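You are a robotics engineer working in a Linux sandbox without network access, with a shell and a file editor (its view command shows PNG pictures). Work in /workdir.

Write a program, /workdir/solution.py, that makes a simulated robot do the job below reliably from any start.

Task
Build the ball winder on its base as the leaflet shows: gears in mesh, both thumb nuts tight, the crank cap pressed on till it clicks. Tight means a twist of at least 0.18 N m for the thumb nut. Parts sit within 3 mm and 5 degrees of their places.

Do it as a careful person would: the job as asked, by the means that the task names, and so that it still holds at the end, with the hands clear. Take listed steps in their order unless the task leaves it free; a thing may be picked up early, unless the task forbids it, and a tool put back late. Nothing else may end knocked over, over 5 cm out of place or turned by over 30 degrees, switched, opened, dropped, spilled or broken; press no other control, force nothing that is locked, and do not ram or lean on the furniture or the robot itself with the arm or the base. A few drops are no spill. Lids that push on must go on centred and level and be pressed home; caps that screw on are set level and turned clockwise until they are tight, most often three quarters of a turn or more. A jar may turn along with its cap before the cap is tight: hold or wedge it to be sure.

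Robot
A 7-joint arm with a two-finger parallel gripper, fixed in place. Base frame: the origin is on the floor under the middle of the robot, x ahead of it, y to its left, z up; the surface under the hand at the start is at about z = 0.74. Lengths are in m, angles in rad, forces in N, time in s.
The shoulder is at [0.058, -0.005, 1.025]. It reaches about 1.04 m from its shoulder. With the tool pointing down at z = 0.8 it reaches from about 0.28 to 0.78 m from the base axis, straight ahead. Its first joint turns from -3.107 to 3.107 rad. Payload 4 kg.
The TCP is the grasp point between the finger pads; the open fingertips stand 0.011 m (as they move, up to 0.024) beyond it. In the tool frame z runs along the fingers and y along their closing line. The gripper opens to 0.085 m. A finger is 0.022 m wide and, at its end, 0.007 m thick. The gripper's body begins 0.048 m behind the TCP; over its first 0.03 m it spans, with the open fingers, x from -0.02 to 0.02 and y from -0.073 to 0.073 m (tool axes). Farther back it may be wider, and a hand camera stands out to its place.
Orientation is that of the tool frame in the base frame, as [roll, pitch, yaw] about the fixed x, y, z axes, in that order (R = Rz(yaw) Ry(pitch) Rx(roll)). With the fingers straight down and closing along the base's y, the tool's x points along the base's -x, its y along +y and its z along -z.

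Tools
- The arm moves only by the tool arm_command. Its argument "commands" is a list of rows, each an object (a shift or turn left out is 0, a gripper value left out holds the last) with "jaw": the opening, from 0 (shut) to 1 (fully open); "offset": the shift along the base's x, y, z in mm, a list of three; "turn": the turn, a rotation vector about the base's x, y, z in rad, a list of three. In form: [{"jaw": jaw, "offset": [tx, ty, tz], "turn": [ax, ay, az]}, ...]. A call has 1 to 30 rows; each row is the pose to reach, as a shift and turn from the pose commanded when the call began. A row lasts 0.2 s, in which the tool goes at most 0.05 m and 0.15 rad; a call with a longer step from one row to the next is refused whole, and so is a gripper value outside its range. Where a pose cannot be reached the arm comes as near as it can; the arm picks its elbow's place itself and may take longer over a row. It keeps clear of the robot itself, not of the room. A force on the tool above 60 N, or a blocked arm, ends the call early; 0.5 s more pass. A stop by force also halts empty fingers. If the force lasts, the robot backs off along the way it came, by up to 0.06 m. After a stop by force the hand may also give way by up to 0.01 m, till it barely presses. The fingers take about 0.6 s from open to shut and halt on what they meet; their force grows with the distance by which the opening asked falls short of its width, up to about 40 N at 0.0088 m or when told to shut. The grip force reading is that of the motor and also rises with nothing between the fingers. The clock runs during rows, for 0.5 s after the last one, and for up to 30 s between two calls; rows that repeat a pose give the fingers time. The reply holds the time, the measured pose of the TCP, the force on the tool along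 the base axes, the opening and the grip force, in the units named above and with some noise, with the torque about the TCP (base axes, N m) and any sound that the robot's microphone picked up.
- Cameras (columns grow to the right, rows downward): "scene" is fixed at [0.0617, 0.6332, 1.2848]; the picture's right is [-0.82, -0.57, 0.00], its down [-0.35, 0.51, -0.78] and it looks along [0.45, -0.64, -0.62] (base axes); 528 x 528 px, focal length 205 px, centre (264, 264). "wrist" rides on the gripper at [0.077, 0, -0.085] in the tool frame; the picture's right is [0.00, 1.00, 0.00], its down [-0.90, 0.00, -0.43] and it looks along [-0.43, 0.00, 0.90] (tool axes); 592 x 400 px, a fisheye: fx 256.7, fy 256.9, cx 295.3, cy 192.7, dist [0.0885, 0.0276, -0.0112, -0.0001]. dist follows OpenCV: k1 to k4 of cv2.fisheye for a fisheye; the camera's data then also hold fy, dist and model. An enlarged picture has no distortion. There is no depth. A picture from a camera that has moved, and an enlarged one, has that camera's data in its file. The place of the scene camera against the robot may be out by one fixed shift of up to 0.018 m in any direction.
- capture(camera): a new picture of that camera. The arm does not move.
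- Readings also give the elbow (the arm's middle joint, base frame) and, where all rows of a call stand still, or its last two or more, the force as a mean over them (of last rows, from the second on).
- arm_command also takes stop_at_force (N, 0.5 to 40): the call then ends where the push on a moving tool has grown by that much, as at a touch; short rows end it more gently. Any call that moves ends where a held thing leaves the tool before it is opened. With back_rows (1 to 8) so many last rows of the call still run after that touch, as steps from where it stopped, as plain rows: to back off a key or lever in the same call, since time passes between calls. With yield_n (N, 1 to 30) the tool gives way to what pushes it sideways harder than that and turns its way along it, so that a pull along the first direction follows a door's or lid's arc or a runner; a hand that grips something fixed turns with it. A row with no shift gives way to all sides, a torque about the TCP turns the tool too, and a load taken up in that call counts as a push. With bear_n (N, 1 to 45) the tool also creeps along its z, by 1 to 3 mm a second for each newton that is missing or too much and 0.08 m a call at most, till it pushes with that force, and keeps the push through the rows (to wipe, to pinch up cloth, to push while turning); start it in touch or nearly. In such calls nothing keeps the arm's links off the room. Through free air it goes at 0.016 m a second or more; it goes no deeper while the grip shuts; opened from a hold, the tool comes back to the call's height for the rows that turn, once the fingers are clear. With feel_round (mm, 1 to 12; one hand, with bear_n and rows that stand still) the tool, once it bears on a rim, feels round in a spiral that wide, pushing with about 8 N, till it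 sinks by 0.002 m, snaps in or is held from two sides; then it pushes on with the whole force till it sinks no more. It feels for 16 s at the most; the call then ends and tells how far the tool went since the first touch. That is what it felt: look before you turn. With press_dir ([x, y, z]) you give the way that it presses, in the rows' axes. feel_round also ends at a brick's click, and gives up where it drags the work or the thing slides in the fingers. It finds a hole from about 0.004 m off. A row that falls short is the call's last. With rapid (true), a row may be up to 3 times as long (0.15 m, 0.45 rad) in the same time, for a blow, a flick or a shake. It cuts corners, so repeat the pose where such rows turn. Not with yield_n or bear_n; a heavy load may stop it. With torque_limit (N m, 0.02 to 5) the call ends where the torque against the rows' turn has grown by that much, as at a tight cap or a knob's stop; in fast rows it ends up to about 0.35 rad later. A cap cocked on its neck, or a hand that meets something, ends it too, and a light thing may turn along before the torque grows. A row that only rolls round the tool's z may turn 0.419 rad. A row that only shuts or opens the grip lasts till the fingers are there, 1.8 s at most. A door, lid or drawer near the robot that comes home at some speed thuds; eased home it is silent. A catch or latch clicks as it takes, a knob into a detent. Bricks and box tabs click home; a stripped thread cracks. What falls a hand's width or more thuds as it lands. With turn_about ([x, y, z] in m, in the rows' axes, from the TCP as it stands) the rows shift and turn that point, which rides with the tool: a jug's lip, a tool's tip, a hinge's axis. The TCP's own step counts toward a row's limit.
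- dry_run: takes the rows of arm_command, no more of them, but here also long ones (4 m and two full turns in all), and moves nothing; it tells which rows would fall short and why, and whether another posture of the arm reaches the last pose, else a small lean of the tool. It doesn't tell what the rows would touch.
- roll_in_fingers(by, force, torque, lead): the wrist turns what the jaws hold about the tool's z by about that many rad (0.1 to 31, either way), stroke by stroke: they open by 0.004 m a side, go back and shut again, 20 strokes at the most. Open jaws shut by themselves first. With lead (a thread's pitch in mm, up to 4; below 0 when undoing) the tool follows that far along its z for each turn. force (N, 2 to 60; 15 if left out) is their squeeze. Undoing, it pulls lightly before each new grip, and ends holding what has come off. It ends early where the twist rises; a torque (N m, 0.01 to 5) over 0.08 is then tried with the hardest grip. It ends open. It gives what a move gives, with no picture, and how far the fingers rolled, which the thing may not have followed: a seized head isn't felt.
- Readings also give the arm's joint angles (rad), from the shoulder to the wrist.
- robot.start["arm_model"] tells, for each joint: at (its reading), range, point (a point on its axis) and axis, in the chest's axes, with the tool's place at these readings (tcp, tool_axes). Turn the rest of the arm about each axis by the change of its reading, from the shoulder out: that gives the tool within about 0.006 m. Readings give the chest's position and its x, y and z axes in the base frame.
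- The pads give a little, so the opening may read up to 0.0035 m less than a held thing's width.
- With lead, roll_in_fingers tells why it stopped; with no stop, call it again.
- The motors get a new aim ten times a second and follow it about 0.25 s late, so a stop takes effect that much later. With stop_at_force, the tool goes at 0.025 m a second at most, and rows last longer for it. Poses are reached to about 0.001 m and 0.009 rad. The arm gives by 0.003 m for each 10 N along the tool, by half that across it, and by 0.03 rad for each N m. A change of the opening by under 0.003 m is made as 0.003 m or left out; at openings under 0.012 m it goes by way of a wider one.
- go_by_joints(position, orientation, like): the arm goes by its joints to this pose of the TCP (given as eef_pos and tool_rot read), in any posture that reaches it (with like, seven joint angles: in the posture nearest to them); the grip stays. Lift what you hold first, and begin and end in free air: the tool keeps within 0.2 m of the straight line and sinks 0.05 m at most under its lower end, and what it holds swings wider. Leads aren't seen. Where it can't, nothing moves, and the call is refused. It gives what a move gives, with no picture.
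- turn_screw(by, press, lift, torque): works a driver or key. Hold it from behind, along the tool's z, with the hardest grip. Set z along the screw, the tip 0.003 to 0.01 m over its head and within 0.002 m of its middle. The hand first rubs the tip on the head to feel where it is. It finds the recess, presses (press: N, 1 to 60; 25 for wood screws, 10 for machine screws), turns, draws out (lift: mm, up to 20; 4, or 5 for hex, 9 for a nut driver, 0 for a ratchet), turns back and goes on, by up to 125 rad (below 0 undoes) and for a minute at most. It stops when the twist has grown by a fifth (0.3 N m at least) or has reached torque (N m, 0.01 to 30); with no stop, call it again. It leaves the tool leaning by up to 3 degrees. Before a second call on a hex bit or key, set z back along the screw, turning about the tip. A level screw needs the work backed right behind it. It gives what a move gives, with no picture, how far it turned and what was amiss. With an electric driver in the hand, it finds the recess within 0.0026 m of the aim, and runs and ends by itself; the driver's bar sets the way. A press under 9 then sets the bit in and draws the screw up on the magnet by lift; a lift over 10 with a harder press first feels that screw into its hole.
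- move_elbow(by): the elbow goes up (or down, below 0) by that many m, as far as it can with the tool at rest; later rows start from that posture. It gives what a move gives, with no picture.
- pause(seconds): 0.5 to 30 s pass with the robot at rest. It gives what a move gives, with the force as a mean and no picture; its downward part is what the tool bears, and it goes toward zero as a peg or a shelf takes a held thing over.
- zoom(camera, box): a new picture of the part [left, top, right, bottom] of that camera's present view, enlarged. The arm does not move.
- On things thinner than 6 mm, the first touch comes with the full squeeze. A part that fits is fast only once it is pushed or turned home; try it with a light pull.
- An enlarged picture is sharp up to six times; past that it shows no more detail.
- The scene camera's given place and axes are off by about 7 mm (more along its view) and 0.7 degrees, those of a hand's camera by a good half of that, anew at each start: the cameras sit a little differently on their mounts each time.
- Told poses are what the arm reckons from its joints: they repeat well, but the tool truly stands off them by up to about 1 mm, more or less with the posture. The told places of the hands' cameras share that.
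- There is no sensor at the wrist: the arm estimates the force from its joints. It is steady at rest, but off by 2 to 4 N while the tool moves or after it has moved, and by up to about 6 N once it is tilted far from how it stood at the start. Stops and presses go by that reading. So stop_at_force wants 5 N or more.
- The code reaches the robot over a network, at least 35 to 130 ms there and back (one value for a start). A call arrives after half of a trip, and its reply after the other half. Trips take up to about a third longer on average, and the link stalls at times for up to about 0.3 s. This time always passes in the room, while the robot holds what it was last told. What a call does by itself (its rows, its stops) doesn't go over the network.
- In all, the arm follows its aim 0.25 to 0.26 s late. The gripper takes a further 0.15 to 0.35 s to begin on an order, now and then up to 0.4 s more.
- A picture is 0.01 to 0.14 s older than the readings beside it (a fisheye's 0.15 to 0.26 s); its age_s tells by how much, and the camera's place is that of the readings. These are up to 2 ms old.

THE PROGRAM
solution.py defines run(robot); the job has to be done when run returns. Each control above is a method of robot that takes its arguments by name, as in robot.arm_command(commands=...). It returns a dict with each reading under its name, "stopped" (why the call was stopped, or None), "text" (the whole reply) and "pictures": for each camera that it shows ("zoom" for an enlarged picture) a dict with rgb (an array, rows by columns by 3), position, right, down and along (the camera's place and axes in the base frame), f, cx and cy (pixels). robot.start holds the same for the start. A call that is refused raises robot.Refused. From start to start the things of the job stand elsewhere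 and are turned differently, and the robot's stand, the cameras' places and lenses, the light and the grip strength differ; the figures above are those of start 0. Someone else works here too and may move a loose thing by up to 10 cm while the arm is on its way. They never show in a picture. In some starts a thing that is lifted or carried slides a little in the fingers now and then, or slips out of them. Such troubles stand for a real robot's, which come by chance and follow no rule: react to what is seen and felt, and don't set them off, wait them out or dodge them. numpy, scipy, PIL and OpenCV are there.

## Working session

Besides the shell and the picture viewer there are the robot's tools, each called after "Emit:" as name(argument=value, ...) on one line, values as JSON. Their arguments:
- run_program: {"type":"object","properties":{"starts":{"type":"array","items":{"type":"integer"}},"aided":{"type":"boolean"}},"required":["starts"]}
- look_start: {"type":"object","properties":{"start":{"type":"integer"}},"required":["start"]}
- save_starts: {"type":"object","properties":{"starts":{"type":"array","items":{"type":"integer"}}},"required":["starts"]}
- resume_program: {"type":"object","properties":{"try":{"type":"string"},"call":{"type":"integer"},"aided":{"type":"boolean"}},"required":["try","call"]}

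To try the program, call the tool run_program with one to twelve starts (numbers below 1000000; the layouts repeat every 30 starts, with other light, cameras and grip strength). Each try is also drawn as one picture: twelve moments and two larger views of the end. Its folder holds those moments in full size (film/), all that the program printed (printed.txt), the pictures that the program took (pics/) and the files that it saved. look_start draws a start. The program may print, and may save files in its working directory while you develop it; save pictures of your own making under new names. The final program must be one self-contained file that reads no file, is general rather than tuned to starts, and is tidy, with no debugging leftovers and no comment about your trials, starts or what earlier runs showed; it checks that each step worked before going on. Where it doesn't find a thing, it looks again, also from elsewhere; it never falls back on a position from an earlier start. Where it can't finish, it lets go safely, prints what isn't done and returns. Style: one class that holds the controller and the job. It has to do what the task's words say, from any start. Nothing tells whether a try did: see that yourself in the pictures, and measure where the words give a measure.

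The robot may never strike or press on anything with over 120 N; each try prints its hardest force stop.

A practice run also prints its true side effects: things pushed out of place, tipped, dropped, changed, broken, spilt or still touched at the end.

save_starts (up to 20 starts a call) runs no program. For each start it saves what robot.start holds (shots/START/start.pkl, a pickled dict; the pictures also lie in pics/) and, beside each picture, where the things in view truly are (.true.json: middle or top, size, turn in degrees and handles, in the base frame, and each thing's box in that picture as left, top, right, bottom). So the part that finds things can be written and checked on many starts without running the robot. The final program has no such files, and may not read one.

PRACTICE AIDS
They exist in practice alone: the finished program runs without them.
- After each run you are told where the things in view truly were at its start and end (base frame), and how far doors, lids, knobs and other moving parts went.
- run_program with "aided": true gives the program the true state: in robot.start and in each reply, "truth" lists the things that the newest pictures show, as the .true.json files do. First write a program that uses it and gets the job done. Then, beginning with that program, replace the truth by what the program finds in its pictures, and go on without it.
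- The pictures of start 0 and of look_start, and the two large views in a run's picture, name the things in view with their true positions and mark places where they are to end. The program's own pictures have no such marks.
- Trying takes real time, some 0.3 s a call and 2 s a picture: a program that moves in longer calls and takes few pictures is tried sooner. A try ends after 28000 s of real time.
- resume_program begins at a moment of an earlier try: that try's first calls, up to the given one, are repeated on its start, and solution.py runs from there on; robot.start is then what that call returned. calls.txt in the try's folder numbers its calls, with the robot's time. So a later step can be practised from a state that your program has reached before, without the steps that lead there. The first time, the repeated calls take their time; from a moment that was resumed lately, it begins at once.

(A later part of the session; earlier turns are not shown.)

```bash
cd /workdir && cat src/b_vision.py
```

```text
# ---------------------------------------------------------------- pictures

def make_view(picture, mount, opening):
    """A picture of the hand's camera, with the pose of the tool and of the camera on its true mount."""
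    told = pose(1000 * np.asarray(picture["position"]))
    told[:3, :3] = Rotation.from_matrix(np.column_stack([picture[k] for k in ("right", "down", "along")])).as_matrix()
    tool = told @ inv(TOLD_MOUNT)
    rgb = picture["rgb"].astype(np.float32)
    return Record(rgb=rgb, tone=cv2.GaussianBlur(np.log(rgb + 25), (0, 0), 0.9), tool=tool, camera=tool @ mount,
                  opening=opening, lens=lens_of(picture), size=rgb.shape[1::-1], edge_maps=None)


def lens_of(picture):
    return Record(focal=np.array([picture["f"], picture.get("fy", picture["f"])]),
                  centre=np.array([picture["cx"], picture["cy"]]), bend=picture.get("dist"))


def bent(lens, angle):
    return angle * np.polyval([*lens.bend[::-1], 1], angle * angle)


def to_pixels(lens, q):
    """Pixels of points given in the camera's frame."""
    if lens.bend is None:
        return q[..., :2] / np.maximum(q[..., 2:], 1e-3) * lens.focal + lens.centre
    r = np.hypot(q[..., 0], q[..., 1]) + 1e-9
    angle = np.minimum(np.arctan2(r, q[..., 2]), 1.45)
    return q[..., :2] * (bent(lens, angle) / r)[..., None] * lens.focal + lens.centre


def project(view, points):
    return to_pixels(view.lens, apply(inv(view.camera), points))


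def on_level(view, pixel, z):
    """The point at height z that a pixel shows, or None above the horizon."""
    d = (np.asarray(pixel) - view.lens.centre) / view.lens.focal
    ray = np.array([*d, 1.0])
    if view.lens.bend is not None:
        angles = np.linspace(0, 1.45, 300)
        angle = np.interp(norm(d), bent(view.lens, angles), angles)
        ray = np.array([*(d / (norm(d) + 1e-9) * np.sin(angle)), np.cos(angle)])
    ray, eye = view.camera[:3, :3] @ ray, view.camera[:3, 3]
    return eye + ray * (z - eye[2]) / ray[2] if ray[2] < -0.25 * norm(ray) else None


def in_frame(view, pixels, margin=4):
    return ((pixels > margin) & (pixels < np.array(view.size) - margin)).all(axis=-1)


def grown(mask, by):
    return cv2.dilate(mask.astype(np.uint8), cv2.getStructuringElement(cv2.MORPH_ELLIPSE, (2 * by + 1,) * 2)) > 0


def stencil(view, hulls, T):
    """The pixels that convex pieces at the pose T cover."""
    mask = np.zeros(view.size[::-1], np.uint8)
    for hull in hulls:
        pixels = np.clip(project(view, apply(T, hull)), -2000, 2000)
        cv2.fillConvexPoly(mask, cv2.convexHull(np.round(8 * pixels).astype(np.int32)), 1, shift=3)
    return mask > 0


def cover_of(view, solids, T):
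    return stencil(view, [skin([s], 15.0) for s in solids], T)


# ---------------------------------------------------------------- finding things by colour and outline

def sort_colours(view):
    """Masks of the kit's colours, judged against the table nearby; 'open' is what can be judged."""
    log = np.log(cv2.GaussianBlur(view.rgb, (0, 0), 0.6) + 8)
    red, blue, light = log[..., 0] - log[..., 1], log[..., 2] - log[..., 1], log[..., 1]
    free = ~grown(cover_of(view, finger_solids(view.opening) + PALM, view.tool), 6)
    if view.lens.bend is not None:
        v, u = np.indices(light.shape)
        free &= np.hypot(u - view.lens.centre[0], v - view.lens.centre[1]) < 315
    greenness = -(red + blue)
    lit = free & (light > 3.8)
    greenish = lit & (greenness > 0.75 * np.percentile(greenness[lit], 90)) & (red < 0)
    if not greenish.any():
        greenish = lit
    table = lit & (np.hypot(red - np.median(red[greenish]), blue - np.median(blue[greenish])) < 0.08)

    def against_table(x):
        sums = cv2.resize(np.dstack([x * table, table]).astype(np.float32), None, fx=1 / 8, fy=1 / 8, interpolation=cv2.INTER_AREA)
        sums = cv2.GaussianBlur(sums, (0, 0), 4) + 0.002 * sums.mean(axis=(0, 1)) + 1e-9
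        return x - cv2.resize(sums[..., 0] / sums[..., 1], view.size)

    red, blue, light = against_table(red), against_table(blue), against_table(light)
    table = free & (np.hypot(red, blue) < 0.09)
    solid = cv2.morphologyEx(table.astype(np.uint8), cv2.MORPH_OPEN, np.ones((7, 7), np.uint8))
    count, labels, stats, _ = cv2.connectedComponentsWithStats(solid)
    areas = stats[1:, cv2.CC_STAT_AREA]
    top = np.zeros_like(solid)
    if count > 1:
        wide = np.isin(labels, 1 + np.flatnonzero(areas > 0.05 * areas.max()))
        cv2.fillConvexPoly(top, cv2.convexHull(cv2.findNonZero(wide.astype(np.uint8))), 1)
    plain = (red > 0.05) & (red < 0.3)
    return {"free": free, "open": free & (top > 0), "table": table, "dark": (red < 0.45) & (blue < 0.32) & (light < -0.62),
            "slate": (red > 0.03) & (red < 0.27) & (blue > 0.13) & (blue < 0.4),
            "white": plain & (red > 0.09) & (blue > -0.06) & (blue < 0.17) & (light > -0.12),
            "grey": (red > 0.03) & (red < 0.24) & (blue > 0.15) & (blue < 0.4) & (light > -0.85),
            "black": (red < 0.3) & (blue < 0.32) & ((red > 0.07) & (blue > 0.05) & (light < -0.2)
                                                   | (red > -0.05) & (blue > 0.03) & (light < -0.6)),
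            "red": (red > 0.3) & (blue > -0.3 - 0.1 * red) & ((red > 0.5) | (light > -0.1)),
            "yellow": (red > 0.14) & (red < 0.7) & (blue < -0.24),
            "blue": (red < -0.08) & (blue > 0.28),
            "green": (red < -0.2) & (blue < 0.02)}


def match_outline(view, colours, kind, T, reach):
    """Slides a part's outline over its colour, up to reach pixels. Gives a score up to 1 and the pose."""
    form = SHAPES[kind]
    inner = stencil(view, form.painted, T)
    if inner.sum() < 12:
        return -1.0, T
    band = int(np.clip(np.sqrt(inner.sum()) / 8, 2, 6))
    x, y, w, h = cv2.boundingRect(inner.astype(np.uint8))
    pad = band + 1 + reach

    def cut(mask, margin):
        return np.pad(mask, pad)[y + pad - margin:y + h + pad + margin, x + pad - margin:x + w + pad + margin]

    inner = cut(inner, band + 1)
    outer = grown(inner, band + 1) & ~grown(inner, 1)

    def share(mask, area):
        window = cut(mask & colours["open"], pad).astype(np.float32)
        return cv2.matchTemplate(window, area.astype(np.float32), cv2.TM_CCORR) / area.sum()

    colour = colours[form.colour]
    seen_in, seen_out = share(colours["open"], inner), share(colours["open"], outer)
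    score = share(colour, inner) / (seen_in + 0.02) - share(colour, outer) / (seen_out + 0.02)
    score *= np.minimum(1, 0.45 + 0.7 * seen_in) * np.minimum(1, 0.4 + 1.2 * share(colours["table"], outer) / (seen_out + 0.02))
    row, column = np.unravel_index(score.argmax(), score.shape)
    middle = apply(T, form.middle)
    found = on_level(view, project(view, middle) + (column - reach, row - reach), middle[2])
    return (-1.0, T) if found is None else (float(score.max()), nudged(T, found - middle))


def find_outlines(view, colours, kind, stances, turns):
    """All places where a part may be, in any of the stances (poses at the origin) and turns: (score, pose)."""
    form = SHAPES[kind]
    mask = (colours[form.colour] & colours["open"]).astype(np.uint8)
    mask = cv2.morphologyEx(mask, cv2.MORPH_OPEN, np.ones((3, 3), np.uint8))
    _, _, stats, centres = cv2.connectedComponentsWithStats(cv2.morphologyEx(mask, cv2.MORPH_CLOSE, np.ones((3, 3), np.uint8)))
    step, found = 2 * PI / turns, []
    for (_, _, w, h, area), centre in zip(stats[1:], centres[1:]):
        options = []
        for stance in stances:
            middle = on_level(view, centre, apply(stance, form.middle)[2])
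            if middle is None or area < 10:
                continue
            poses = [nudged(stance, turn=(0, 0, k * step)) for k in range(turns)]
            poses = [nudged(T, middle - apply(T, form.middle)) for T in poses]
            expected = stencil(view, form.painted, poses[0]).sum()
            if 0.25 * expected < area < 4 * expected:
                reach = 3 + max(w, h) // 3
                options += [match_outline(view, colours, kind, T, reach) for T in poses]
        if options:
            score, T = max(options, key=lambda o: o[0])
            for fine in (step / 2, step / 4, step / 8) if turns > 1 else (0,):
                middle = apply(T, form.middle)
                poses = [nudged(T, turn=(0, 0, a)) for a in {-fine, 0, fine}]
                score, T = max((match_outline(view, colours, kind, nudged(P, middle - apply(P, form.middle)), 4)
                                for P in poses), key=lambda o: o[0])
            found.append((score, T))
    return sorted(found, key=lambda o: -o[0])


def find_parts(view, colours, known, kinds):
    """The standing parts that a view shows outside the known things, and the pixels that show bare table."""
    colours = dict(colours, open=colours["open"].copy())
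    for thing in known:
        colours["open"] &= ~grown(stencil(view, SHAPES[thing.kind].hulls, thing.pose), 2)
    bare, found = colours["open"] & colours["table"], []
    for group in (["plate"], ["cone"], ["large", "crank"], ["middle", "nut"], ["small"], ["guide"], ["spacer", "cap"]):
        options = []
        for kind in set(group) & set(kinds):
            stance = pose((0, 0, TABLE + (REST_HEIGHT if kind == "plate" else 0)))
            turns = 36 if kind == "plate" else 16 if kind == "crank" else 1
            options += [(score, kind, T) for score, T in find_outlines(view, colours, kind, [stance], turns)]
        taken = np.zeros_like(bare)
        for score, kind, T in sorted(options, key=lambda o: -o[0]):
            cover = stencil(view, SHAPES[kind].hulls, T)
            if score > 0.35 and (cover & taken).sum() < 0.4 * cover.sum():
                found.append(loose_part(kind, T, score))
                taken |= grown(cover | (kind == "plate") & stencil(view, SHAPES["rest"].hulls, T @ pose((0, 0, -REST_HEIGHT))), 2)
        colours["open"] &= ~taken
    return found, bare


# ---------------------------------------------------------------- fitting a part's edges

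def visible_edges(view, form, T, blockers):
    """A part's edges that the view shows, in the part's frame. blockers: (solids, pose, margin)."""
    eye = view.camera[:3, 3]
    edges = np.vstack(form.edges(apply(inv(T), eye)))
    edges = edges[in_frame(view, project(view, apply(T, edges[:, :3])))]
    for solids, B, margin in [(form.opaque, T, -0.25)] + blockers:
        edges = edges[~hidden(solids, apply(inv(B) @ T, edges[:, :3]), apply(inv(B), eye), margin)]
    return edges


def pixels_and_normals(view, T, edges):
    pixels = project(view, apply(T, edges[:, :3]))
    along = project(view, apply(T, edges[:, :3] + 0.1 * edges[:, 3:])) - pixels
    return pixels, along[:, ::-1] * (1, -1) / (norm(along, axis=1, keepdims=True) + 1e-9)


def contrast_across(view, pixels, normals, reach):
    """The contrast along each normal, every half pixel out to reach."""
    offsets = np.arange(-reach - 1, reach + 1.25, 0.5)
    profile = 0
    for side in (-1.5, 0, 1.5):
        places = (pixels + side * normals[:, ::-1] * (1, -1))[:, None] + normals[:, None] * offsets[:, None]
        profile = profile + cv2.remap(view.tone, places.astype(np.float32), None, cv2.INTER_LINEAR,
                                      borderMode=cv2.BORDER_REPLICATE)
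    return offsets[2:-2], norm(profile[:, 4:] - profile[:, :-4], axis=2) / 6


def pair_edges(view, T, edges, reach):
    """For each edge point the picture's edge nearby: its pixel, its normal and a weight (0 for none)."""
    pixels, normals = pixels_and_normals(view, T, edges)
    offsets, contrast = contrast_across(view, pixels, normals, reach)
    before, here, after = contrast[:, :-2], contrast[:, 1:-1], contrast[:, 2:]
    merit = ((here >= before) & (here > after) & (here > 0.012)) * np.sqrt(here) * np.exp(-(offsets[1:-1] / reach) ** 2)
    best = (np.arange(len(edges)), merit.argmax(axis=1))
    a, b, c = before[best], here[best], after[best]
    shift = offsets[1:-1][best[1]] + 0.25 * np.clip((a - c) / np.minimum(a - 2 * b + c, -1e-9), -1, 1)
    return pixels + normals * shift[:, None], normals, (merit[best] > 0) * np.minimum(b / 0.05, 1)


def solve(misfit, x, sigma, weights, scale):
    """One robust Gauss-Newton step on x, which a prior of width sigma draws to zero."""
    at_x = misfit(x)
    slopes = np.column_stack([(misfit(x + 0.01 * s) - at_x) / 0.01 for s in np.diag(sigma)])
    step = np.zeros(len(x))
    for k in range(8):
        w = 0.25 * weights / (1 + ((at_x + slopes @ step) / (scale * (3 if k < 2 else 1))) ** 2) ** 2
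        step = -np.linalg.solve(slopes.T @ (slopes * w[:, None]) + np.eye(len(x)), slopes.T @ (w * at_x) + x / sigma)
    return x + step * sigma


def edge_maps(view):
    """For each of twelve directions, how much the picture looks like an edge across it."""
    if view.edge_maps is None:
        du, dv = (cv2.Sobel(view.tone, cv2.CV_32F, *order, scale=0.125) for order in ((1, 0), (0, 1)))
        uu, uv, vv = (du * du).sum(axis=2), (du * dv).sum(axis=2), (dv * dv).sum(axis=2)
        maps = []
        for c, s in ((np.float32(np.cos(a)), np.float32(np.sin(a))) for a in np.arange(12) * PI / 12):
            contrast = np.sqrt(np.maximum(c * c * uu + 2 * c * s * uv + s * s * vv, 0))
            merit = contrast / (contrast + 0.03)
            maps.append(merit - 0.5 * cv2.blur(merit, (11, 11)))
        view.edge_maps = np.array(maps)
    return view.edge_maps


def search_edges(view, form, poses, shifts, blockers):
    """The pose, out of poses and shifts of them, whose edges meet most contrast. Gives (score, pose)."""
    best = (-1.0, poses[0])
    far = (shifts ** 2).sum(axis=1)
    for T in poses:
        edges = visible_edges(view, form, T, blockers)
        if len(edges) < 20:
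            continue
        points = apply(T, edges[:, :3])
        pixels, normals = pixels_and_normals(view, T, edges)
        slopes = np.array([project(view, points + axis) - pixels for axis in np.eye(3)])
        u, v = (np.clip(pixels[:, k] + 0.5 + shifts @ slopes[..., k], 0, view.size[k] - 1).astype(int) for k in (0, 1))
        directions = np.round(np.arctan2(normals[:, 1], normals[:, 0]) * 12 / PI).astype(int) % 12
        scores = edge_maps(view)[directions, v, u].sum(axis=1) / (len(edges) + 10) - 0.04 * far / (far.max() + 1e-9)
        if scores.max() > best[0]:
            best = (float(scores.max()), nudged(T, shifts[scores.argmax()]))
    return best


def locate(view, form, poses, shifts, sigma, blockers, axes=np.eye(3)):
    """Searches and then fits a part's edges. Gives (share of edges met, pose)."""
    _, T = search_edges(view, form, poses, shifts, blockers)
    sigma = np.multiply(sigma, [1, 1, 1, 1, 1, form.period is not None])
    share, T = fit_edges(view, form, T, sigma, blockers, axes)
    if form.teeth and form.period == PI / 2:
        by_teeth = [T @ upright((0, 0, 0), 2 * PI * k / form.teeth) for k in range(form.teeth // 4)]
        share, T = fit_edges(view, form, search_edges(view, form, by_teeth, np.zeros((1, 3)), blockers)[1], sigma, blockers, axes)
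    return share, T


def grid(step, *spans):
    """Shifts on a grid; each span is a vector out to which it goes both ways."""
    lines = [np.linspace(-1, 1, 2 * int(np.ceil(norm(s) / step)) + 1) for s in spans]
    return np.stack(np.meshgrid(*lines), axis=-1).reshape(-1, len(spans)) @ np.array(spans, float)


def fit_edges(view, form, T, sigma, blockers, axes=np.eye(3)):
    """Refines a pose; sigma bounds its shift and turn along axes. Gives (share of edges met, pose)."""
    sigma, x = np.maximum(sigma, 1e-5), np.zeros(6)

    def placed(x):
        return nudged(T, axes @ x[:3], axes @ x[3:])

    for reach in (4, 3, 2, 2):
        edges = visible_edges(view, form, placed(x), blockers)
        if len(edges) < 20:
            return 0.0, T
        targets, normals, weights = pair_edges(view, placed(x), edges, reach)

        def misfit(x):
            return ((project(view, apply(placed(x), edges[:, :3])) - targets) * normals).sum(axis=1)

        x = solve(misfit, x, sigma, weights, 0.35 * reach)
    return float(np.mean((abs(misfit(x)) < 1) & (weights > 0))), placed(x)


def fit_mount(views, bases):
    """The camera's true mount and the base's pose, from views with the base's pose as each shows it."""
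    middle = np.array([*np.mean([T[:2, 3] for T in bases], axis=0), TABLE + BASE_HEIGHT])
    heading = np.angle(sum(np.exp(1j * yaw_of(T)) for T in bases))
    x, sigma = np.zeros(10), np.array([5, 5, 5, 0.01, 0.01, 0.01, 10, 10, 0.5, 0.05])

    def unpack(x):
        return nudged(TOLD_MOUNT, x[:3], x[3:6]), upright(middle + x[6:9], heading + x[9])

    for number, reach in enumerate((2, 2, 6, 4, 3, 2, 2)):
        pairs = []
        for view, base in zip(views, bases):
            if number > 1:
                view.camera, base = view.tool @ unpack(x)[0], unpack(x)[1]
            edges = visible_edges(view, SHAPES["base"], base, [(finger_solids(view.opening), view.tool, 5)])
            pairs.append((view, edges, *pair_edges(view, base, edges, reach)))

        def misfit(x):
            mount, base = unpack(x)
            return np.concatenate([
                ((to_pixels(view.lens, apply(inv(view.tool @ mount) @ base, edges[:, :3])) - targets) * normals).sum(axis=1)
                for view, edges, targets, normals, _ in pairs])

        weights = np.concatenate([pair[-1] for pair in pairs])
        x = solve(misfit, x, sigma, weights, 20 if number == 0 else 0.35 * reach)
    return (float(np.mean((abs(misfit(x)) < 1) & (weights > 0))), *unpack(x))


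# ---------------------------------------------------------------- parts that lie anyhow

def clues(view, colours, kind, known):
    """How much each pixel speaks for a stray part of this kind, from -1 to 1; the known things may hide or mimic it."""
    colour = SHAPES[kind].colour
    own = colours["slate" if colour == "grey" else colour]
    covers = [grown(stencil(view, SHAPES[thing.kind].hulls, thing.pose), 3) for thing in known]
    if colour == "black":
        own = own & (colours["dark"] | ~np.any(covers, axis=0))
    weights = np.where(own, 1, -1).astype(np.float32)
    for thing, cover in zip(known, covers):
        form = SHAPES[thing.kind]
        if thing.kind != "base":
            weights[cover & ~own] = -0.3
        if form.colour in (colour, "any"):
            weights[cover & (own | (form.colour == "any"))] = 0
        elif thing.kind == "crank" and colour == "yellow":
            weights[grown(stencil(view, form.hulls[len(form.painted):], thing.pose), 3) & own] = 0
    return weights * colours["free"]


def find_strays(view, colours, kind, known):
    """Entries for the patches of a kind's colour that no known thing accounts for."""
    form, found = SHAPES[kind], []
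    mask = ((clues(view, colours, kind, known) > 0) & colours["open"]).astype(np.uint8)
    _, _, stats, centres = cv2.connectedComponentsWithStats(cv2.morphologyEx(mask, cv2.MORPH_OPEN, np.ones((3, 3), np.uint8)))
    for area, centre in zip(stats[1:, cv2.CC_STAT_AREA], centres[1:]):
        point = on_level(view, centre, TABLE + 25)
        if point is not None and area > 20:
            T = pose((*(point - form.middle)[:2], TABLE))
            ratio = area / (stencil(view, form.painted, T).sum() + 1)
            if 0.15 < ratio < 3:
                found.append(loose_part(kind, T, 0.25 + 0.3 * min(ratio, 1 / ratio)))
    return found


def carve(views, maps, point, reach):
    """The lump of space near a point that the maps of clues agree on, as points; None if there is none."""
    step = reach / 24
    cells = np.stack(np.meshgrid(*[np.arange(-24, 25) * step] * 2, np.arange(2, 110, step)), axis=-1) + (*point[:2], TABLE)
    votes = sum(ndimage.map_coordinates(m, np.moveaxis(project(v, cells), -1, 0)[::-1], order=0) for v, m in zip(views, maps))
    votes = ndimage.minimum_filter(votes, 2)
    for least in (2.3, 1.5, 0.9):
        labels, count = ndimage.label(votes > least)
        lumps = [cells[labels == k + 1] for k in np.argsort(-np.bincount(labels.ravel())[1:])[:3]]
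        if count and len(lumps[0]) > 15:
            return max(lumps, key=lambda lump: len(lump) / (1 + (norm((lump.mean(axis=0) - point)[:2]) / 30) ** 2))
    return None


def window_on(view, weights, lump, radius):
    """A small copy of a map of clues round a lump, as a view of its own; only the clues on the lump count."""
    middle, size = lump.mean(axis=0), 128
    scale = size * norm(middle - view.camera[:3, 3]) / (view.lens.focal[0] * (3 * radius + 16))
    offset = size / 2 - scale * project(view, middle)
    weights = cv2.warpAffine(cv2.GaussianBlur(weights, (0, 0), 0.4 / scale), np.column_stack([scale * np.eye(2), offset]), (size, size))
    lens = Record(focal=scale * view.lens.focal, centre=scale * view.lens.centre + offset, bend=view.lens.bend)
    window = Record(camera=view.camera, lens=lens, size=(size, size))
    window.weights = np.where(grown(stencil(window, [lump], pose()), 12), weights, np.minimum(weights, 0))
    return window


def climb(merit, T, middle, rounds=5):
    """Shifts and turns a pose about its middle, in ever smaller steps, while its merit grows. Gives (merit, pose)."""
    best = merit(T)
    for size in np.repeat(0.55 ** np.arange(rounds), 2):
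        for step in np.vstack([np.diag([3, 3, 3, 0.2, 0.2, 0.2]) * sign * size for sign in (1, -1)]):
            trial = nudged(T @ pose(middle), step[:3], step[3:]) @ pose(-middle)
            value = merit(trial)
            if value > best + 1e-4:
                best, T = value, trial
    return best, T


def fit_anyhow(views, kind, point, known):
    """The pose of a part near a point, however it lies, from its outline and edges in several views. Gives (score, pose)."""
    form = SHAPES[kind]
    maps = [clues(view, sort_colours(view), kind, known) for view in views]
    lump = carve(views, maps, point, 45 + form.radius)
    if lump is None:
        return 0.0, pose(point)
    middle, windows = lump.mean(axis=0), [window_on(view, m, lump, form.radius) for view, m in zip(views, maps)]
    area = sum(np.maximum(window.weights, 0).sum() for window in windows)
    near = [(SHAPES[t.kind].solids, t.pose, -0.3) for t in known if SHAPES[t.kind].solids
            and gap_to(SHAPES[t.kind].solids, apply(inv(t.pose), middle)) < form.radius + 25]
    probes = form.skin[::len(form.skin) // 150 + 1]

    def outline(T):
        covers = [stencil(window, form.painted, T) for window in windows]
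        return sum(w.weights[c].sum() for w, c in zip(windows, covers)) / max(area, 0.4 * np.sum(covers), 1)

    def merit(T):
        gap = min([apply(T, form.skin)[:, 2].min() - TABLE] + [gap_to(solids, apply(inv(B) @ T, probes)).min() for solids, B, _ in near])
        return outline(T) - 0.025 * max(abs(gap) - 0.7, 0)

    starts = []
    for k in range(90):
        lean, spins = np.arccos(1 - k / 44.5), 12 if form.period == 2 * PI else 1
        if lean < MOST_LEAN.get(kind, 181) * DEG:
            starts += [pose(middle, lean * np.array([np.cos(2.4 * k), np.sin(2.4 * k), 0])) @ upright((0, 0, 0), spin * PI / 6)
                       @ pose(-form.middle) for spin in range(spins)]
    picked = []
    for T in sorted(starts, key=outline, reverse=True):
        if len(picked) < 9 and all(T[:3, 2] @ P[:3, 2] < 0.8 or form.period == 2 * PI and T[:3, 0] @ P[:3, 0] < 0.8 for P in picked):
            picked.append(T)
    fits = []
    for value, T in sorted((climb(merit, T, form.middle) for T in picked), key=lambda f: -f[0])[:5]:
        shares = [fit_edges(view, form, T, np.array([1, 1, 1, 0.04, 0.04, 0.04]), near + [(finger_solids(view.opening), view.tool, 1)])[0]
                  for view in views]
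        say('  fit', round(value, 2), np.round(shares, 2), apply(T, (0, 0, form.height / 2)), round(lean_of(T) / DEG), round(np.arctan2(T[1, 2], T[0, 2]) / DEG))
        fits.append((0.7 * value + 0.3 * np.mean(shares), T))
    return max(fits, key=lambda f: f[0])
```

```bash
cd /workdir && sed -n 1,345p src/c_job.py
```

```text
# ---------------------------------------------------------------- the job

class WinderBuilder:
    def __init__(self, robot):
        self.robot = robot
        self.reading = robot.start
        self.lens = lens_of(robot.start["pictures"]["wrist"])
        self.mount = TOLD_MOUNT
        self.aim = make_view(robot.start["pictures"]["wrist"], self.mount, FULL_OPENING).tool
        self.base = None
        self.fixed, self.loose, self.mistakes, self.taken_from = [], [], [], []
        self.mounted = {}
        self.load = None
        self.clicked = False

    # ------------------------------------------------------------ moving

    def read(self, reading):
        """Takes in the reply to a move; notices a click, and a load that has gone."""
        self.reading = reading
        self.clicked |= any(row.startswith("heard") and ("snap" in row or "click" in row) for row in reading["text"].splitlines())
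        if self.load is not None and ("left the tool" in str(reading["stopped"]) or self.opening() < self.load.width - 4):
            kind, self.load, self.aim = self.load.kind, None, self.measured()
            raise RuntimeError(f"the {kind} has slipped out of the fingers")

    def measured(self):
        turn = Rotation.from_euler("xyz", self.reading["tool_rot"]).as_rotvec()
        return pose(1000 * np.asarray(self.reading["eef_pos"]), turn)

    def opening(self):
        return 1000 * self.reading["gripper_width"]

    def follow(self, path, opening=None, step=40.0, settle=2, **options):
        """Moves the tool through the poses of path. Tells whether it got to the end."""
        poses = [T for A, B in zip([self.aim] + path, path) for T in between(A, B, step)] + path[-1:] * settle
        while poses:
            count = 30 if max(norm(turn_between(self.aim, T)) for T in poses[:30]) < 2.9 else 20
            part, poses = poses[:count], poses[count:]
            jaw = {} if opening is None else {"jaw": float(np.clip(opening / FULL_OPENING, 0, 1))}
            rows = [{"offset": (T[:3, 3] - self.aim[:3, 3]).tolist(), "turn": turn_between(self.aim, T).tolist(), **jaw}
                    for T in part]
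            self.read(self.robot.arm_command(commands=rows, **options))
            self.aim, got = part[-1], self.measured()
            if self.reading["stopped"] or norm(got[:3, 3] - self.aim[:3, 3]) > 12:
                self.aim = got
                return False
        return True

    def polar(self):
        """The tool's polar figures, with the roll counted the way the last joint is wound."""
        figures, joint = to_polar(self.aim), self.reading["joint angles"][-1]
        if abs(figures[3]) > ROLL_LIMIT:
            figures[3] = joint + wrap(figures[3] - joint)
        return figures

    def go(self, path, opening=None, **options):
        """Follows a path through free air."""
        if not self.follow(path, opening, **options):
            raise RuntimeError(f"the arm stopped on its way: {self.reading['stopped']}")

    def straighten_elbow(self):
        """Brings the elbow up if the upper arm has rolled, which keeps the joints off their ends."""
        joints = self.reading["joint angles"]
        if abs(wrap(joints[0] - self.polar()[1])) > PI / 2:
            like = [float(self.polar()[1]), 0.5, 0.0, 1.5, 0.0, 1.1, joints[-1]]
            self.read(self.robot.go_by_joints(position=self.reading["eef_pos"], orientation=self.reading["tool_rot"], like=like))
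            say('joints', self.reading["joint angles"])
        if abs(self.reading["joint angles"][2]) > 0.25:
            self.read(self.robot.move_elbow(by=0.2))
            say('elbow', self.reading["joint angles"])
        self.aim = self.measured()

    def set_jaws(self, opening):
        self.follow([self.aim], opening)

    def shift(self, by, turn=0.0, **options):
        return self.follow([nudged(self.aim, by, (0, 0, turn))], **options)

    def gaps(self, T, opening, things):
        """How far the hand at T stays from the table and from each thing nearby."""
        solids, frame = hand_solids(opening), inv(T)
        clouds = [apply(frame @ thing.pose, SHAPES[thing.kind].skin) for thing in things]
        clouds = [p[(p[:, 2] < 35) & (abs(p[:, 0]) < np.where(p[:, 2] > -48, 30, 120)) & (abs(p[:, 1]) < 90)] for p in clouds]
        return np.array([lowest_point(solids, T) - TABLE] + [gap_to(solids, p).min() for p in clouds if len(p)])

    def travel(self, target, opening=None):
        """Goes to the target, or as low over it as is safe, across everything on the table. A load is carried low and gently."""
        points, floor, step = skin(hand_solids(max(self.opening(), opening or 0)), 10.0), TABLE + CLEAR_HEIGHT, 30.0
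        if self.load is not None:
            points, floor, step = np.vstack([points, apply(self.load.hold, SHAPES[self.load.kind].skin)]), TABLE, 20.0
        a, b, clear = self.polar(), to_polar(target), skyline(self.fixed + self.loose)
        routes = []
        for inner in (900, 560, 480, 400):
            corners = [np.array([min(f[0], limit), f[1], floor, *f[3:]]) for f, limit in ((a, 999), (a, inner), (b, inner), (b, 999))]
            route = np.array(corners[:1] + [f for g, h in zip(corners, corners[1:]) if norm(h - g) > 1e-3 for f in stages(g, h, step)])
            for figures, _ in product(route, range(2)):
                placed = apply(within_reach(from_polar(*figures)), points)
                figures[2] += max((np.maximum(clear(placed), TABLE + CARRY_HEIGHT) - placed[:, 2]).max(), 0)
            routes.append(route)
            if route[:, 2].max() < max(route[[0, -1], 2].max(), TABLE + 210) + 1:
                break
        route = min(routes, key=lambda r: r[:, 2].max() + 2 * len(r))
        route[0, 2], route[-1, 2] = max(route[0, 2], a[2]), max(route[-1, 2], b[2])
        apart = np.maximum(abs(np.subtract.outer(range(len(route)), range(len(route)))) - 1, 0)
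        heights = (route[:, 2] - step * apart).max(axis=1)
        end, route[:, 2] = route[-1].copy(), heights
        up = swing(a, route[0], step) if route[0, 2] > a[2] + 1 else []
        down = swing(route[-1], end, step) if route[-1, 2] > end[2] + 1 else []
        self.go(up + [within_reach(from_polar(*figures)) for figures in route] + down, opening, step=1.5 * step)

    def glide(self, target, **options):
        self.go([within_reach(T) for T in between(self.aim, target, 25)], **options)

    def rise(self, by):
        self.glide(nudged(self.aim, by * UP))

    # ------------------------------------------------------------ looking

    def view_of(self, picture):
        view = make_view(picture, self.mount, self.opening())
        self.aim = nudged(self.aim, 0.5 * (view.tool - self.aim)[:3, 3], 0.5 * turn_between(self.aim, view.tool))
        return view

    def capture(self):
        return self.view_of(self.robot.capture(camera="wrist")["pictures"]["wrist"])

    def zoom(self, points, least=100):
        """An enlarged picture of the points."""
        pixels = to_pixels(self.lens, apply(inv(self.aim @ self.mount), points))
        low, high = np.clip([pixels.min(axis=0), pixels.max(axis=0)], 0, (592, 400))
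        half = int(np.clip((high - low).max() / 2 + 10, least / 2, 190))
        u, v = np.clip((low + high) / 2, half, (592 - half, 400 - half)).astype(int).tolist()
        return self.view_of(self.robot.zoom(camera="wrist", box=[u - half, v - half, u + half, v + half])["pictures"]["zoom"])

    def zoom_on(self, kind, T):
        return self.zoom(apply(T, SHAPES[kind].skin))

    def zoom_under(self, kind, T):
        """An enlarged picture of a part and of what lies under it."""
        points = apply(T, SHAPES[kind].skin)
        return self.zoom(np.vstack([points, points - 45 * UP]), 200)

    def blockers(self, view, T, things):
        """What may hide a part at T: the fingers and the things near it."""
        near = [t for t in things if SHAPES[t.kind].solids and norm(t.pose[:2, 3] - T[:2, 3]) < 160]
        return [(finger_solids(view.opening) + PALM, view.tool, 0.8)] + [(SHAPES[t.kind].solids, t.pose, -0.3) for t in near]

    def look_down(self, radius, bearing):
        """A picture from high above; further out, the hand is higher and leans outward."""
        height, tilt = np.interp(radius, (420, 660), (225, 255)), np.interp(radius, (420, 660), (8, 20))
        self.go(swing(self.polar(), np.array([radius, bearing, TABLE + height, 0, tilt * DEG, 0])), FULL_OPENING)
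        self.straighten_elbow()
        return self.capture()

    def hover(self, point, aside=0.0):
        """Brings the camera over a point, or aside of it."""
        radius, bearing = to_polar(pose(point))[:2]
        tilt = np.interp(radius, (600, 900), (0, 35)) * DEG
        self.travel(from_polar(max(radius - 130 * np.tan(tilt), 330), bearing + aside / radius, TABLE, 0, tilt), FULL_OPENING)

    def calibrate(self, guess):
        """Measures the base from several sides, which also tells how the camera sits on the hand."""
        views, bases = [], []
        for x, height, roll in ((0, 220, 0), (90, 135, 45), (-90, 135, 135), (0, 220, 145), (90, 135, -135), (-90, 135, -45)):
            radius, bearing = to_polar(guess @ pose((x, 0, 0)))[:2]
            self.go(swing(self.polar(), np.array([radius, bearing, TABLE + height, roll * DEG, 0, 0])))
            view = self.zoom_on("base", guess)
            turns = np.arange(-2, 2.1) if bases else np.add.outer((0, 180), np.arange(-5, 5.1)).ravel()
            fingers = [(finger_solids(view.opening), view.tool, 5)]
            share, T = locate(view, SHAPES["base"], turned(guess, turns * DEG), grid(1.2, (24, 0, 0), (0, 24, 0)),
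                              [3, 3, 5, 0.01, 0.01, 0.02], fingers)
            share, T = locate(view, SHAPES["base"], [nudged(T, z * UP) for z in range(-9, 10, 3)], grid(0.6, (4, 0, 0), (0, 4, 0)),
                              [3, 3, 5, 0.01, 0.01, 0.02], fingers)
            say('base', round(share, 2), T[:3, 3])
            if not bases:
                if share < 0.5:
                    return False
                guess = upright((*T[:2, 3], TABLE + BASE_HEIGHT), yaw_of(T))
            views.append(view)
            bases.append(T)
        share, self.mount, self.base = fit_mount(views, bases)
        say('mount', share, self.mount[:3, 3] - TOLD_MOUNT[:3, 3], 1000 * turn_between(TOLD_MOUNT, self.mount), self.base[:3, 3], yaw_of(self.base))
        self.rise(120)
        return share > 0.6

    def find_base(self):
        stance = [pose((0, 0, TABLE + BASE_HEIGHT))]
        for bearing in (0, -45, 45, -90, 90, -20, 20):
            view = self.look_down(500, bearing * DEG)
            for score, guess in find_outlines(view, sort_colours(view), "base", stance, 36)[:1]:
                if score > 0.7 and self.calibrate(guess):
                    self.fixed.append(Record(kind="base", pose=self.base))
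                    return
        raise RuntimeError("the base was not found")

    def find_leaflet(self):
        """The leaflet stands behind the base; the hand has to keep clear of it."""
        guess = self.base @ pose((0, 190, -BASE_HEIGHT))
        for radius in (660, 600, 540):
            view = self.look_down(radius, to_polar(self.base)[1])
            score, T = search_edges(view, SHAPES["leaflet"], turned(guess, np.arange(-10, 10.1) * DEG), grid(2.5, (90, 0, 0), (0, 70, 0)), [])
            if score > 0.4:
                self.fixed.append(Record(kind="leaflet", pose=T))
                self.note(view)
                return

    def survey(self, variant=0):
        """Looks over the whole table from two arcs; each variant from other places."""
        middle = to_polar(self.base)[1] + (0, 14, -14)[variant % 3] * DEG
        near, far = ((410, 660), (470, 700), (380, 600))[variant % 3]
        self.rise(max(TABLE + 200 - self.aim[2, 3], 0))
        for radius, offset in ((far, 0), (far, 33), (near, 36), (near, 0), (near, -36), (far, -33))[0 if self.mounted or variant else 1:]:
            self.note(self.look_down(radius, middle + offset * DEG))
        say('map', [(t.kind, t.pose[:2, 3].round().tolist(), round(t.score, 2)) for t in self.loose])

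    def note(self, view):
        """Brings the list of loose parts up to date with what a view shows."""
        wanted = [kind for kind, pin, _ in STEPS if (kind, pin) not in self.mounted]
        colours = sort_colours(view)
        found, bare = find_parts(view, colours, self.fixed, wanted)
        found += find_strays(view, colours, wanted[0], self.fixed + [t for t in self.loose + found if t.sure or t.score > 0.6])
        for thing in found:
            thing.score *= 0.4 ** sum(kind in alike(thing.kind) and norm(p - thing.pose[:2, 3]) < 25 for kind, p in self.mistakes)
        found = [t for t in found if t.score > 0.15 and to_polar(t.pose)[0] > 250]
        kept = []
        for old in self.loose:
            cover = stencil(view, SHAPES[old.kind].painted, old.pose)
            if cover.sum() < 12 or bare[cover].mean() < 0.75:
                old.score *= 0.99
                kept.append(old)
        self.loose = []
        for thing in sorted(kept + found, key=lambda t: -t.score - t.sure):
            room = sum(map(wanted.count, alike(thing.kind))) - sum(t.kind in alike(thing.kind) for t in self.loose)
            if room > 0 and not any(overlap(thing, other) for other in self.loose):
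                self.loose.append(thing)

    def examine(self, thing):
        """Measures a standing part from close by, which also tells a spacer from the cap. Tells whether it fits."""
        view = self.zoom_on(thing.kind, thing.pose)
        blockers = self.blockers(view, thing.pose, [t for t in self.fixed + self.loose if t is not thing])
        fits = []
        for kind in alike(thing.kind):
            poses = turned(thing.pose, np.multiply(TURNS_TO_TRY.get(kind, [0]), DEG))
            fits.append((*locate(view, SHAPES[kind], poses, grid(0.4, (12, 0, 0), (0, 12, 0)), [2, 2, 0, 0, 0, 0.1], blockers), kind))
        share, T, kind = max(fits, key=lambda f: f[0])
        say('examine', kind, [round(f[0], 2) for f in fits], T[:3, 3], round(yaw_of(T) / DEG, 1), 'moved', (T - thing.pose)[:2, 3])
        if share < GOOD_SHARE[kind] - 0.15 * thing.measured:
            return False
        thing.kind, thing.pose, thing.sure = kind, T, True
        return True

    def measure(self, thing):
        """Measures a part that may lie anyhow, from three sides. Tells whether it is there."""
        point, views = apply(thing.pose, SHAPES[thing.kind].middle), []
        for aside in (140, -140, 0):
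            self.hover(point, aside)
            views.append(self.zoom(point + (SHAPES[thing.kind].radius + 25) * np.vstack([np.eye(3), -np.eye(3)]), 200))
        known = [t for t in self.fixed + self.loose if t is not thing]
        say('measure', thing.kind, point)
        score, T, kind = max(((*fit_anyhow(views, kind, point, known), kind) for kind in alike(thing.kind)), key=lambda f: f[0])
        say('measured', kind, round(score, 2), T[:3, 3], round(lean_of(T) / DEG), round(yaw_of(T) / DEG))
        if score < 0.4:
            self.mistakes.append((thing.kind, thing.pose[:2, 3]))
            self.forget(thing)
            return False
        thing.kind, thing.pose, thing.sure, thing.measured = kind, T, True, True
        for level in (TABLE, TABLE + REST_HEIGHT) if kind == "plate" else (TABLE,):
            if lean_of(T) < (3 if kind == "plate" else 15) * DEG and abs(T[2, 3] - level) < 3:
                thing.pose = upright((*apply(T, SHAPES[kind].middle * UP)[:2], level), yaw_of(T))
                self.examine(thing)
        return True

    def forget(self, thing):
        self.loose = [t for t in self.loose if t is not thing]

    # ------------------------------------------------------------ planning grips

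    def goals(self, kind, pin, height):
        """The poses in which a part may sit in its place, the leaflet's own first."""
        x, y = PINS[pin][:2] if pin else (0, 0)
        seat = self.base @ pose((x, y, height))
        if kind == "plate":
            return [seat]
        if kind == "guide":
            return turned(seat, (PI / 2, -PI / 2))
        if kind == "large":
            return turned(seat, np.arange(4) * PI / 2)
        if kind == "crank":
            square = wrap(yaw_of(self.mounted["large", "large"].pose) - yaw_of(seat), PI / 2)
            return turned(seat, [square - PI / 2])
        if kind in AXLES:
            driver = AXLES[AXLES.index(kind) - 1]
            phase = wrap((yaw_of(self.mounted[driver, driver].pose) - yaw_of(seat) - PI) * SHAPES[driver].teeth)
            return turned(seat, (PI - phase + 2 * PI * np.arange(SHAPES[kind].teeth)) / SHAPES[kind].teeth)
        return turned(seat, np.arange(24) * PI / 12)

    def crowding(self, T, opening, things):
        """A cost that grows as the hand comes near things on its way down to T; infinite where it would touch."""
        if not reachable(T):
            return np.inf
        gaps = self.gaps(T, opening, things)
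        if gaps.min() < 1.1 or any(self.gaps(within_reach(backed(T, by)), opening, things).min() < 1.5 for by in (20, 45, 80)):
            return np.inf
        return (np.maximum(9 - gaps, 0) ** 2).sum() + 2 * to_polar(T)[3] ** 2

    def best_goal(self, grip, width, goals, things):
        things = [t for t in things if norm((t.pose - goals[0])[:2, 3]) < 150 + SHAPES[t.kind].radius]
        costs = [self.crowding(goal @ grip, width + 10, things) for goal in goals]
        return min(costs), goals[int(np.argmin(costs))]

    def grips(self, thing, holds, stances):
        """The ways to take a part as it lies that the arm can reach: (awkwardness, the tool's pose in the part's frame, width)."""
        for hold in holds:
            for heading, (tilt, cant, aside), depth in product(hold.headings, stances, hold.depths):
                grip = grip_pose(hold, heading, tilt * DEG, cant * DEG, aside, depth)
                T = thing.pose @ grip
                if T[2, 2] < -0.5 and abs(T[2, 1]) < 0.6 and reachable(T):
                    roll, tilt, cant = abs(to_polar(T)[3:])
                    cost = (tilt * (0.5 + roll) + 3 * cant) / DEG + 3 * abs(aside) + 6 * (hold.depths[0] - depth)
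                    yield cost + 40 * (thing.kind == "crank" and heading == 0), grip, hold.width

    def best_grip(self, thing, options, goals=None):
        """The grip that has most room at the part, and at one of the goals if there are any; None if there is none."""
        others, best = [t for t in self.fixed + self.loose if t is not thing], None
        for awkwardness, grip, width in sorted(options, key=lambda o: o[0]):
            if best is not None and awkwardness > min(best.cost, best.awkwardness + 30):
                break
            for spare in (12, 6):
                cost = awkwardness + 3 * (12 - spare) + self.crowding(thing.pose @ grip, width + spare, others)
                if cost < (np.inf if best is None else best.cost) and all(
                        gap_to(hand_solids(width + spare), apply(inv(T) @ thing.pose, SHAPES[thing.kind].skin)).min() > 0.8
                        for T in (backed(thing.pose @ grip, by) for by in (0, 15, 35))):
                    cost += self.best_goal(grip, width, goals, others)[0] if goals else 0
                    if cost < (np.inf if best is None else best.cost):
                        best = Record(cost=cost, awkwardness=awkwardness, grip=grip, width=width, opening=width + spare, direct=bool(goals))
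        return best

    def plan_grip(self, thing, goals):
        """A grip with which a part can go straight to its place; else one to fetch it nearer or stand it up; else None."""
        kind = thing.kind
        if stands(thing.pose) or kind == "plate" or on_pin(thing, goals[0]) and kind in ("nut", "cap"):
            plan = self.best_grip(thing, self.grips(thing, HOLDS[kind][:1], MOUNTING.get(kind, STRAIGHT)), goals)
            if plan or kind == "plate":
```

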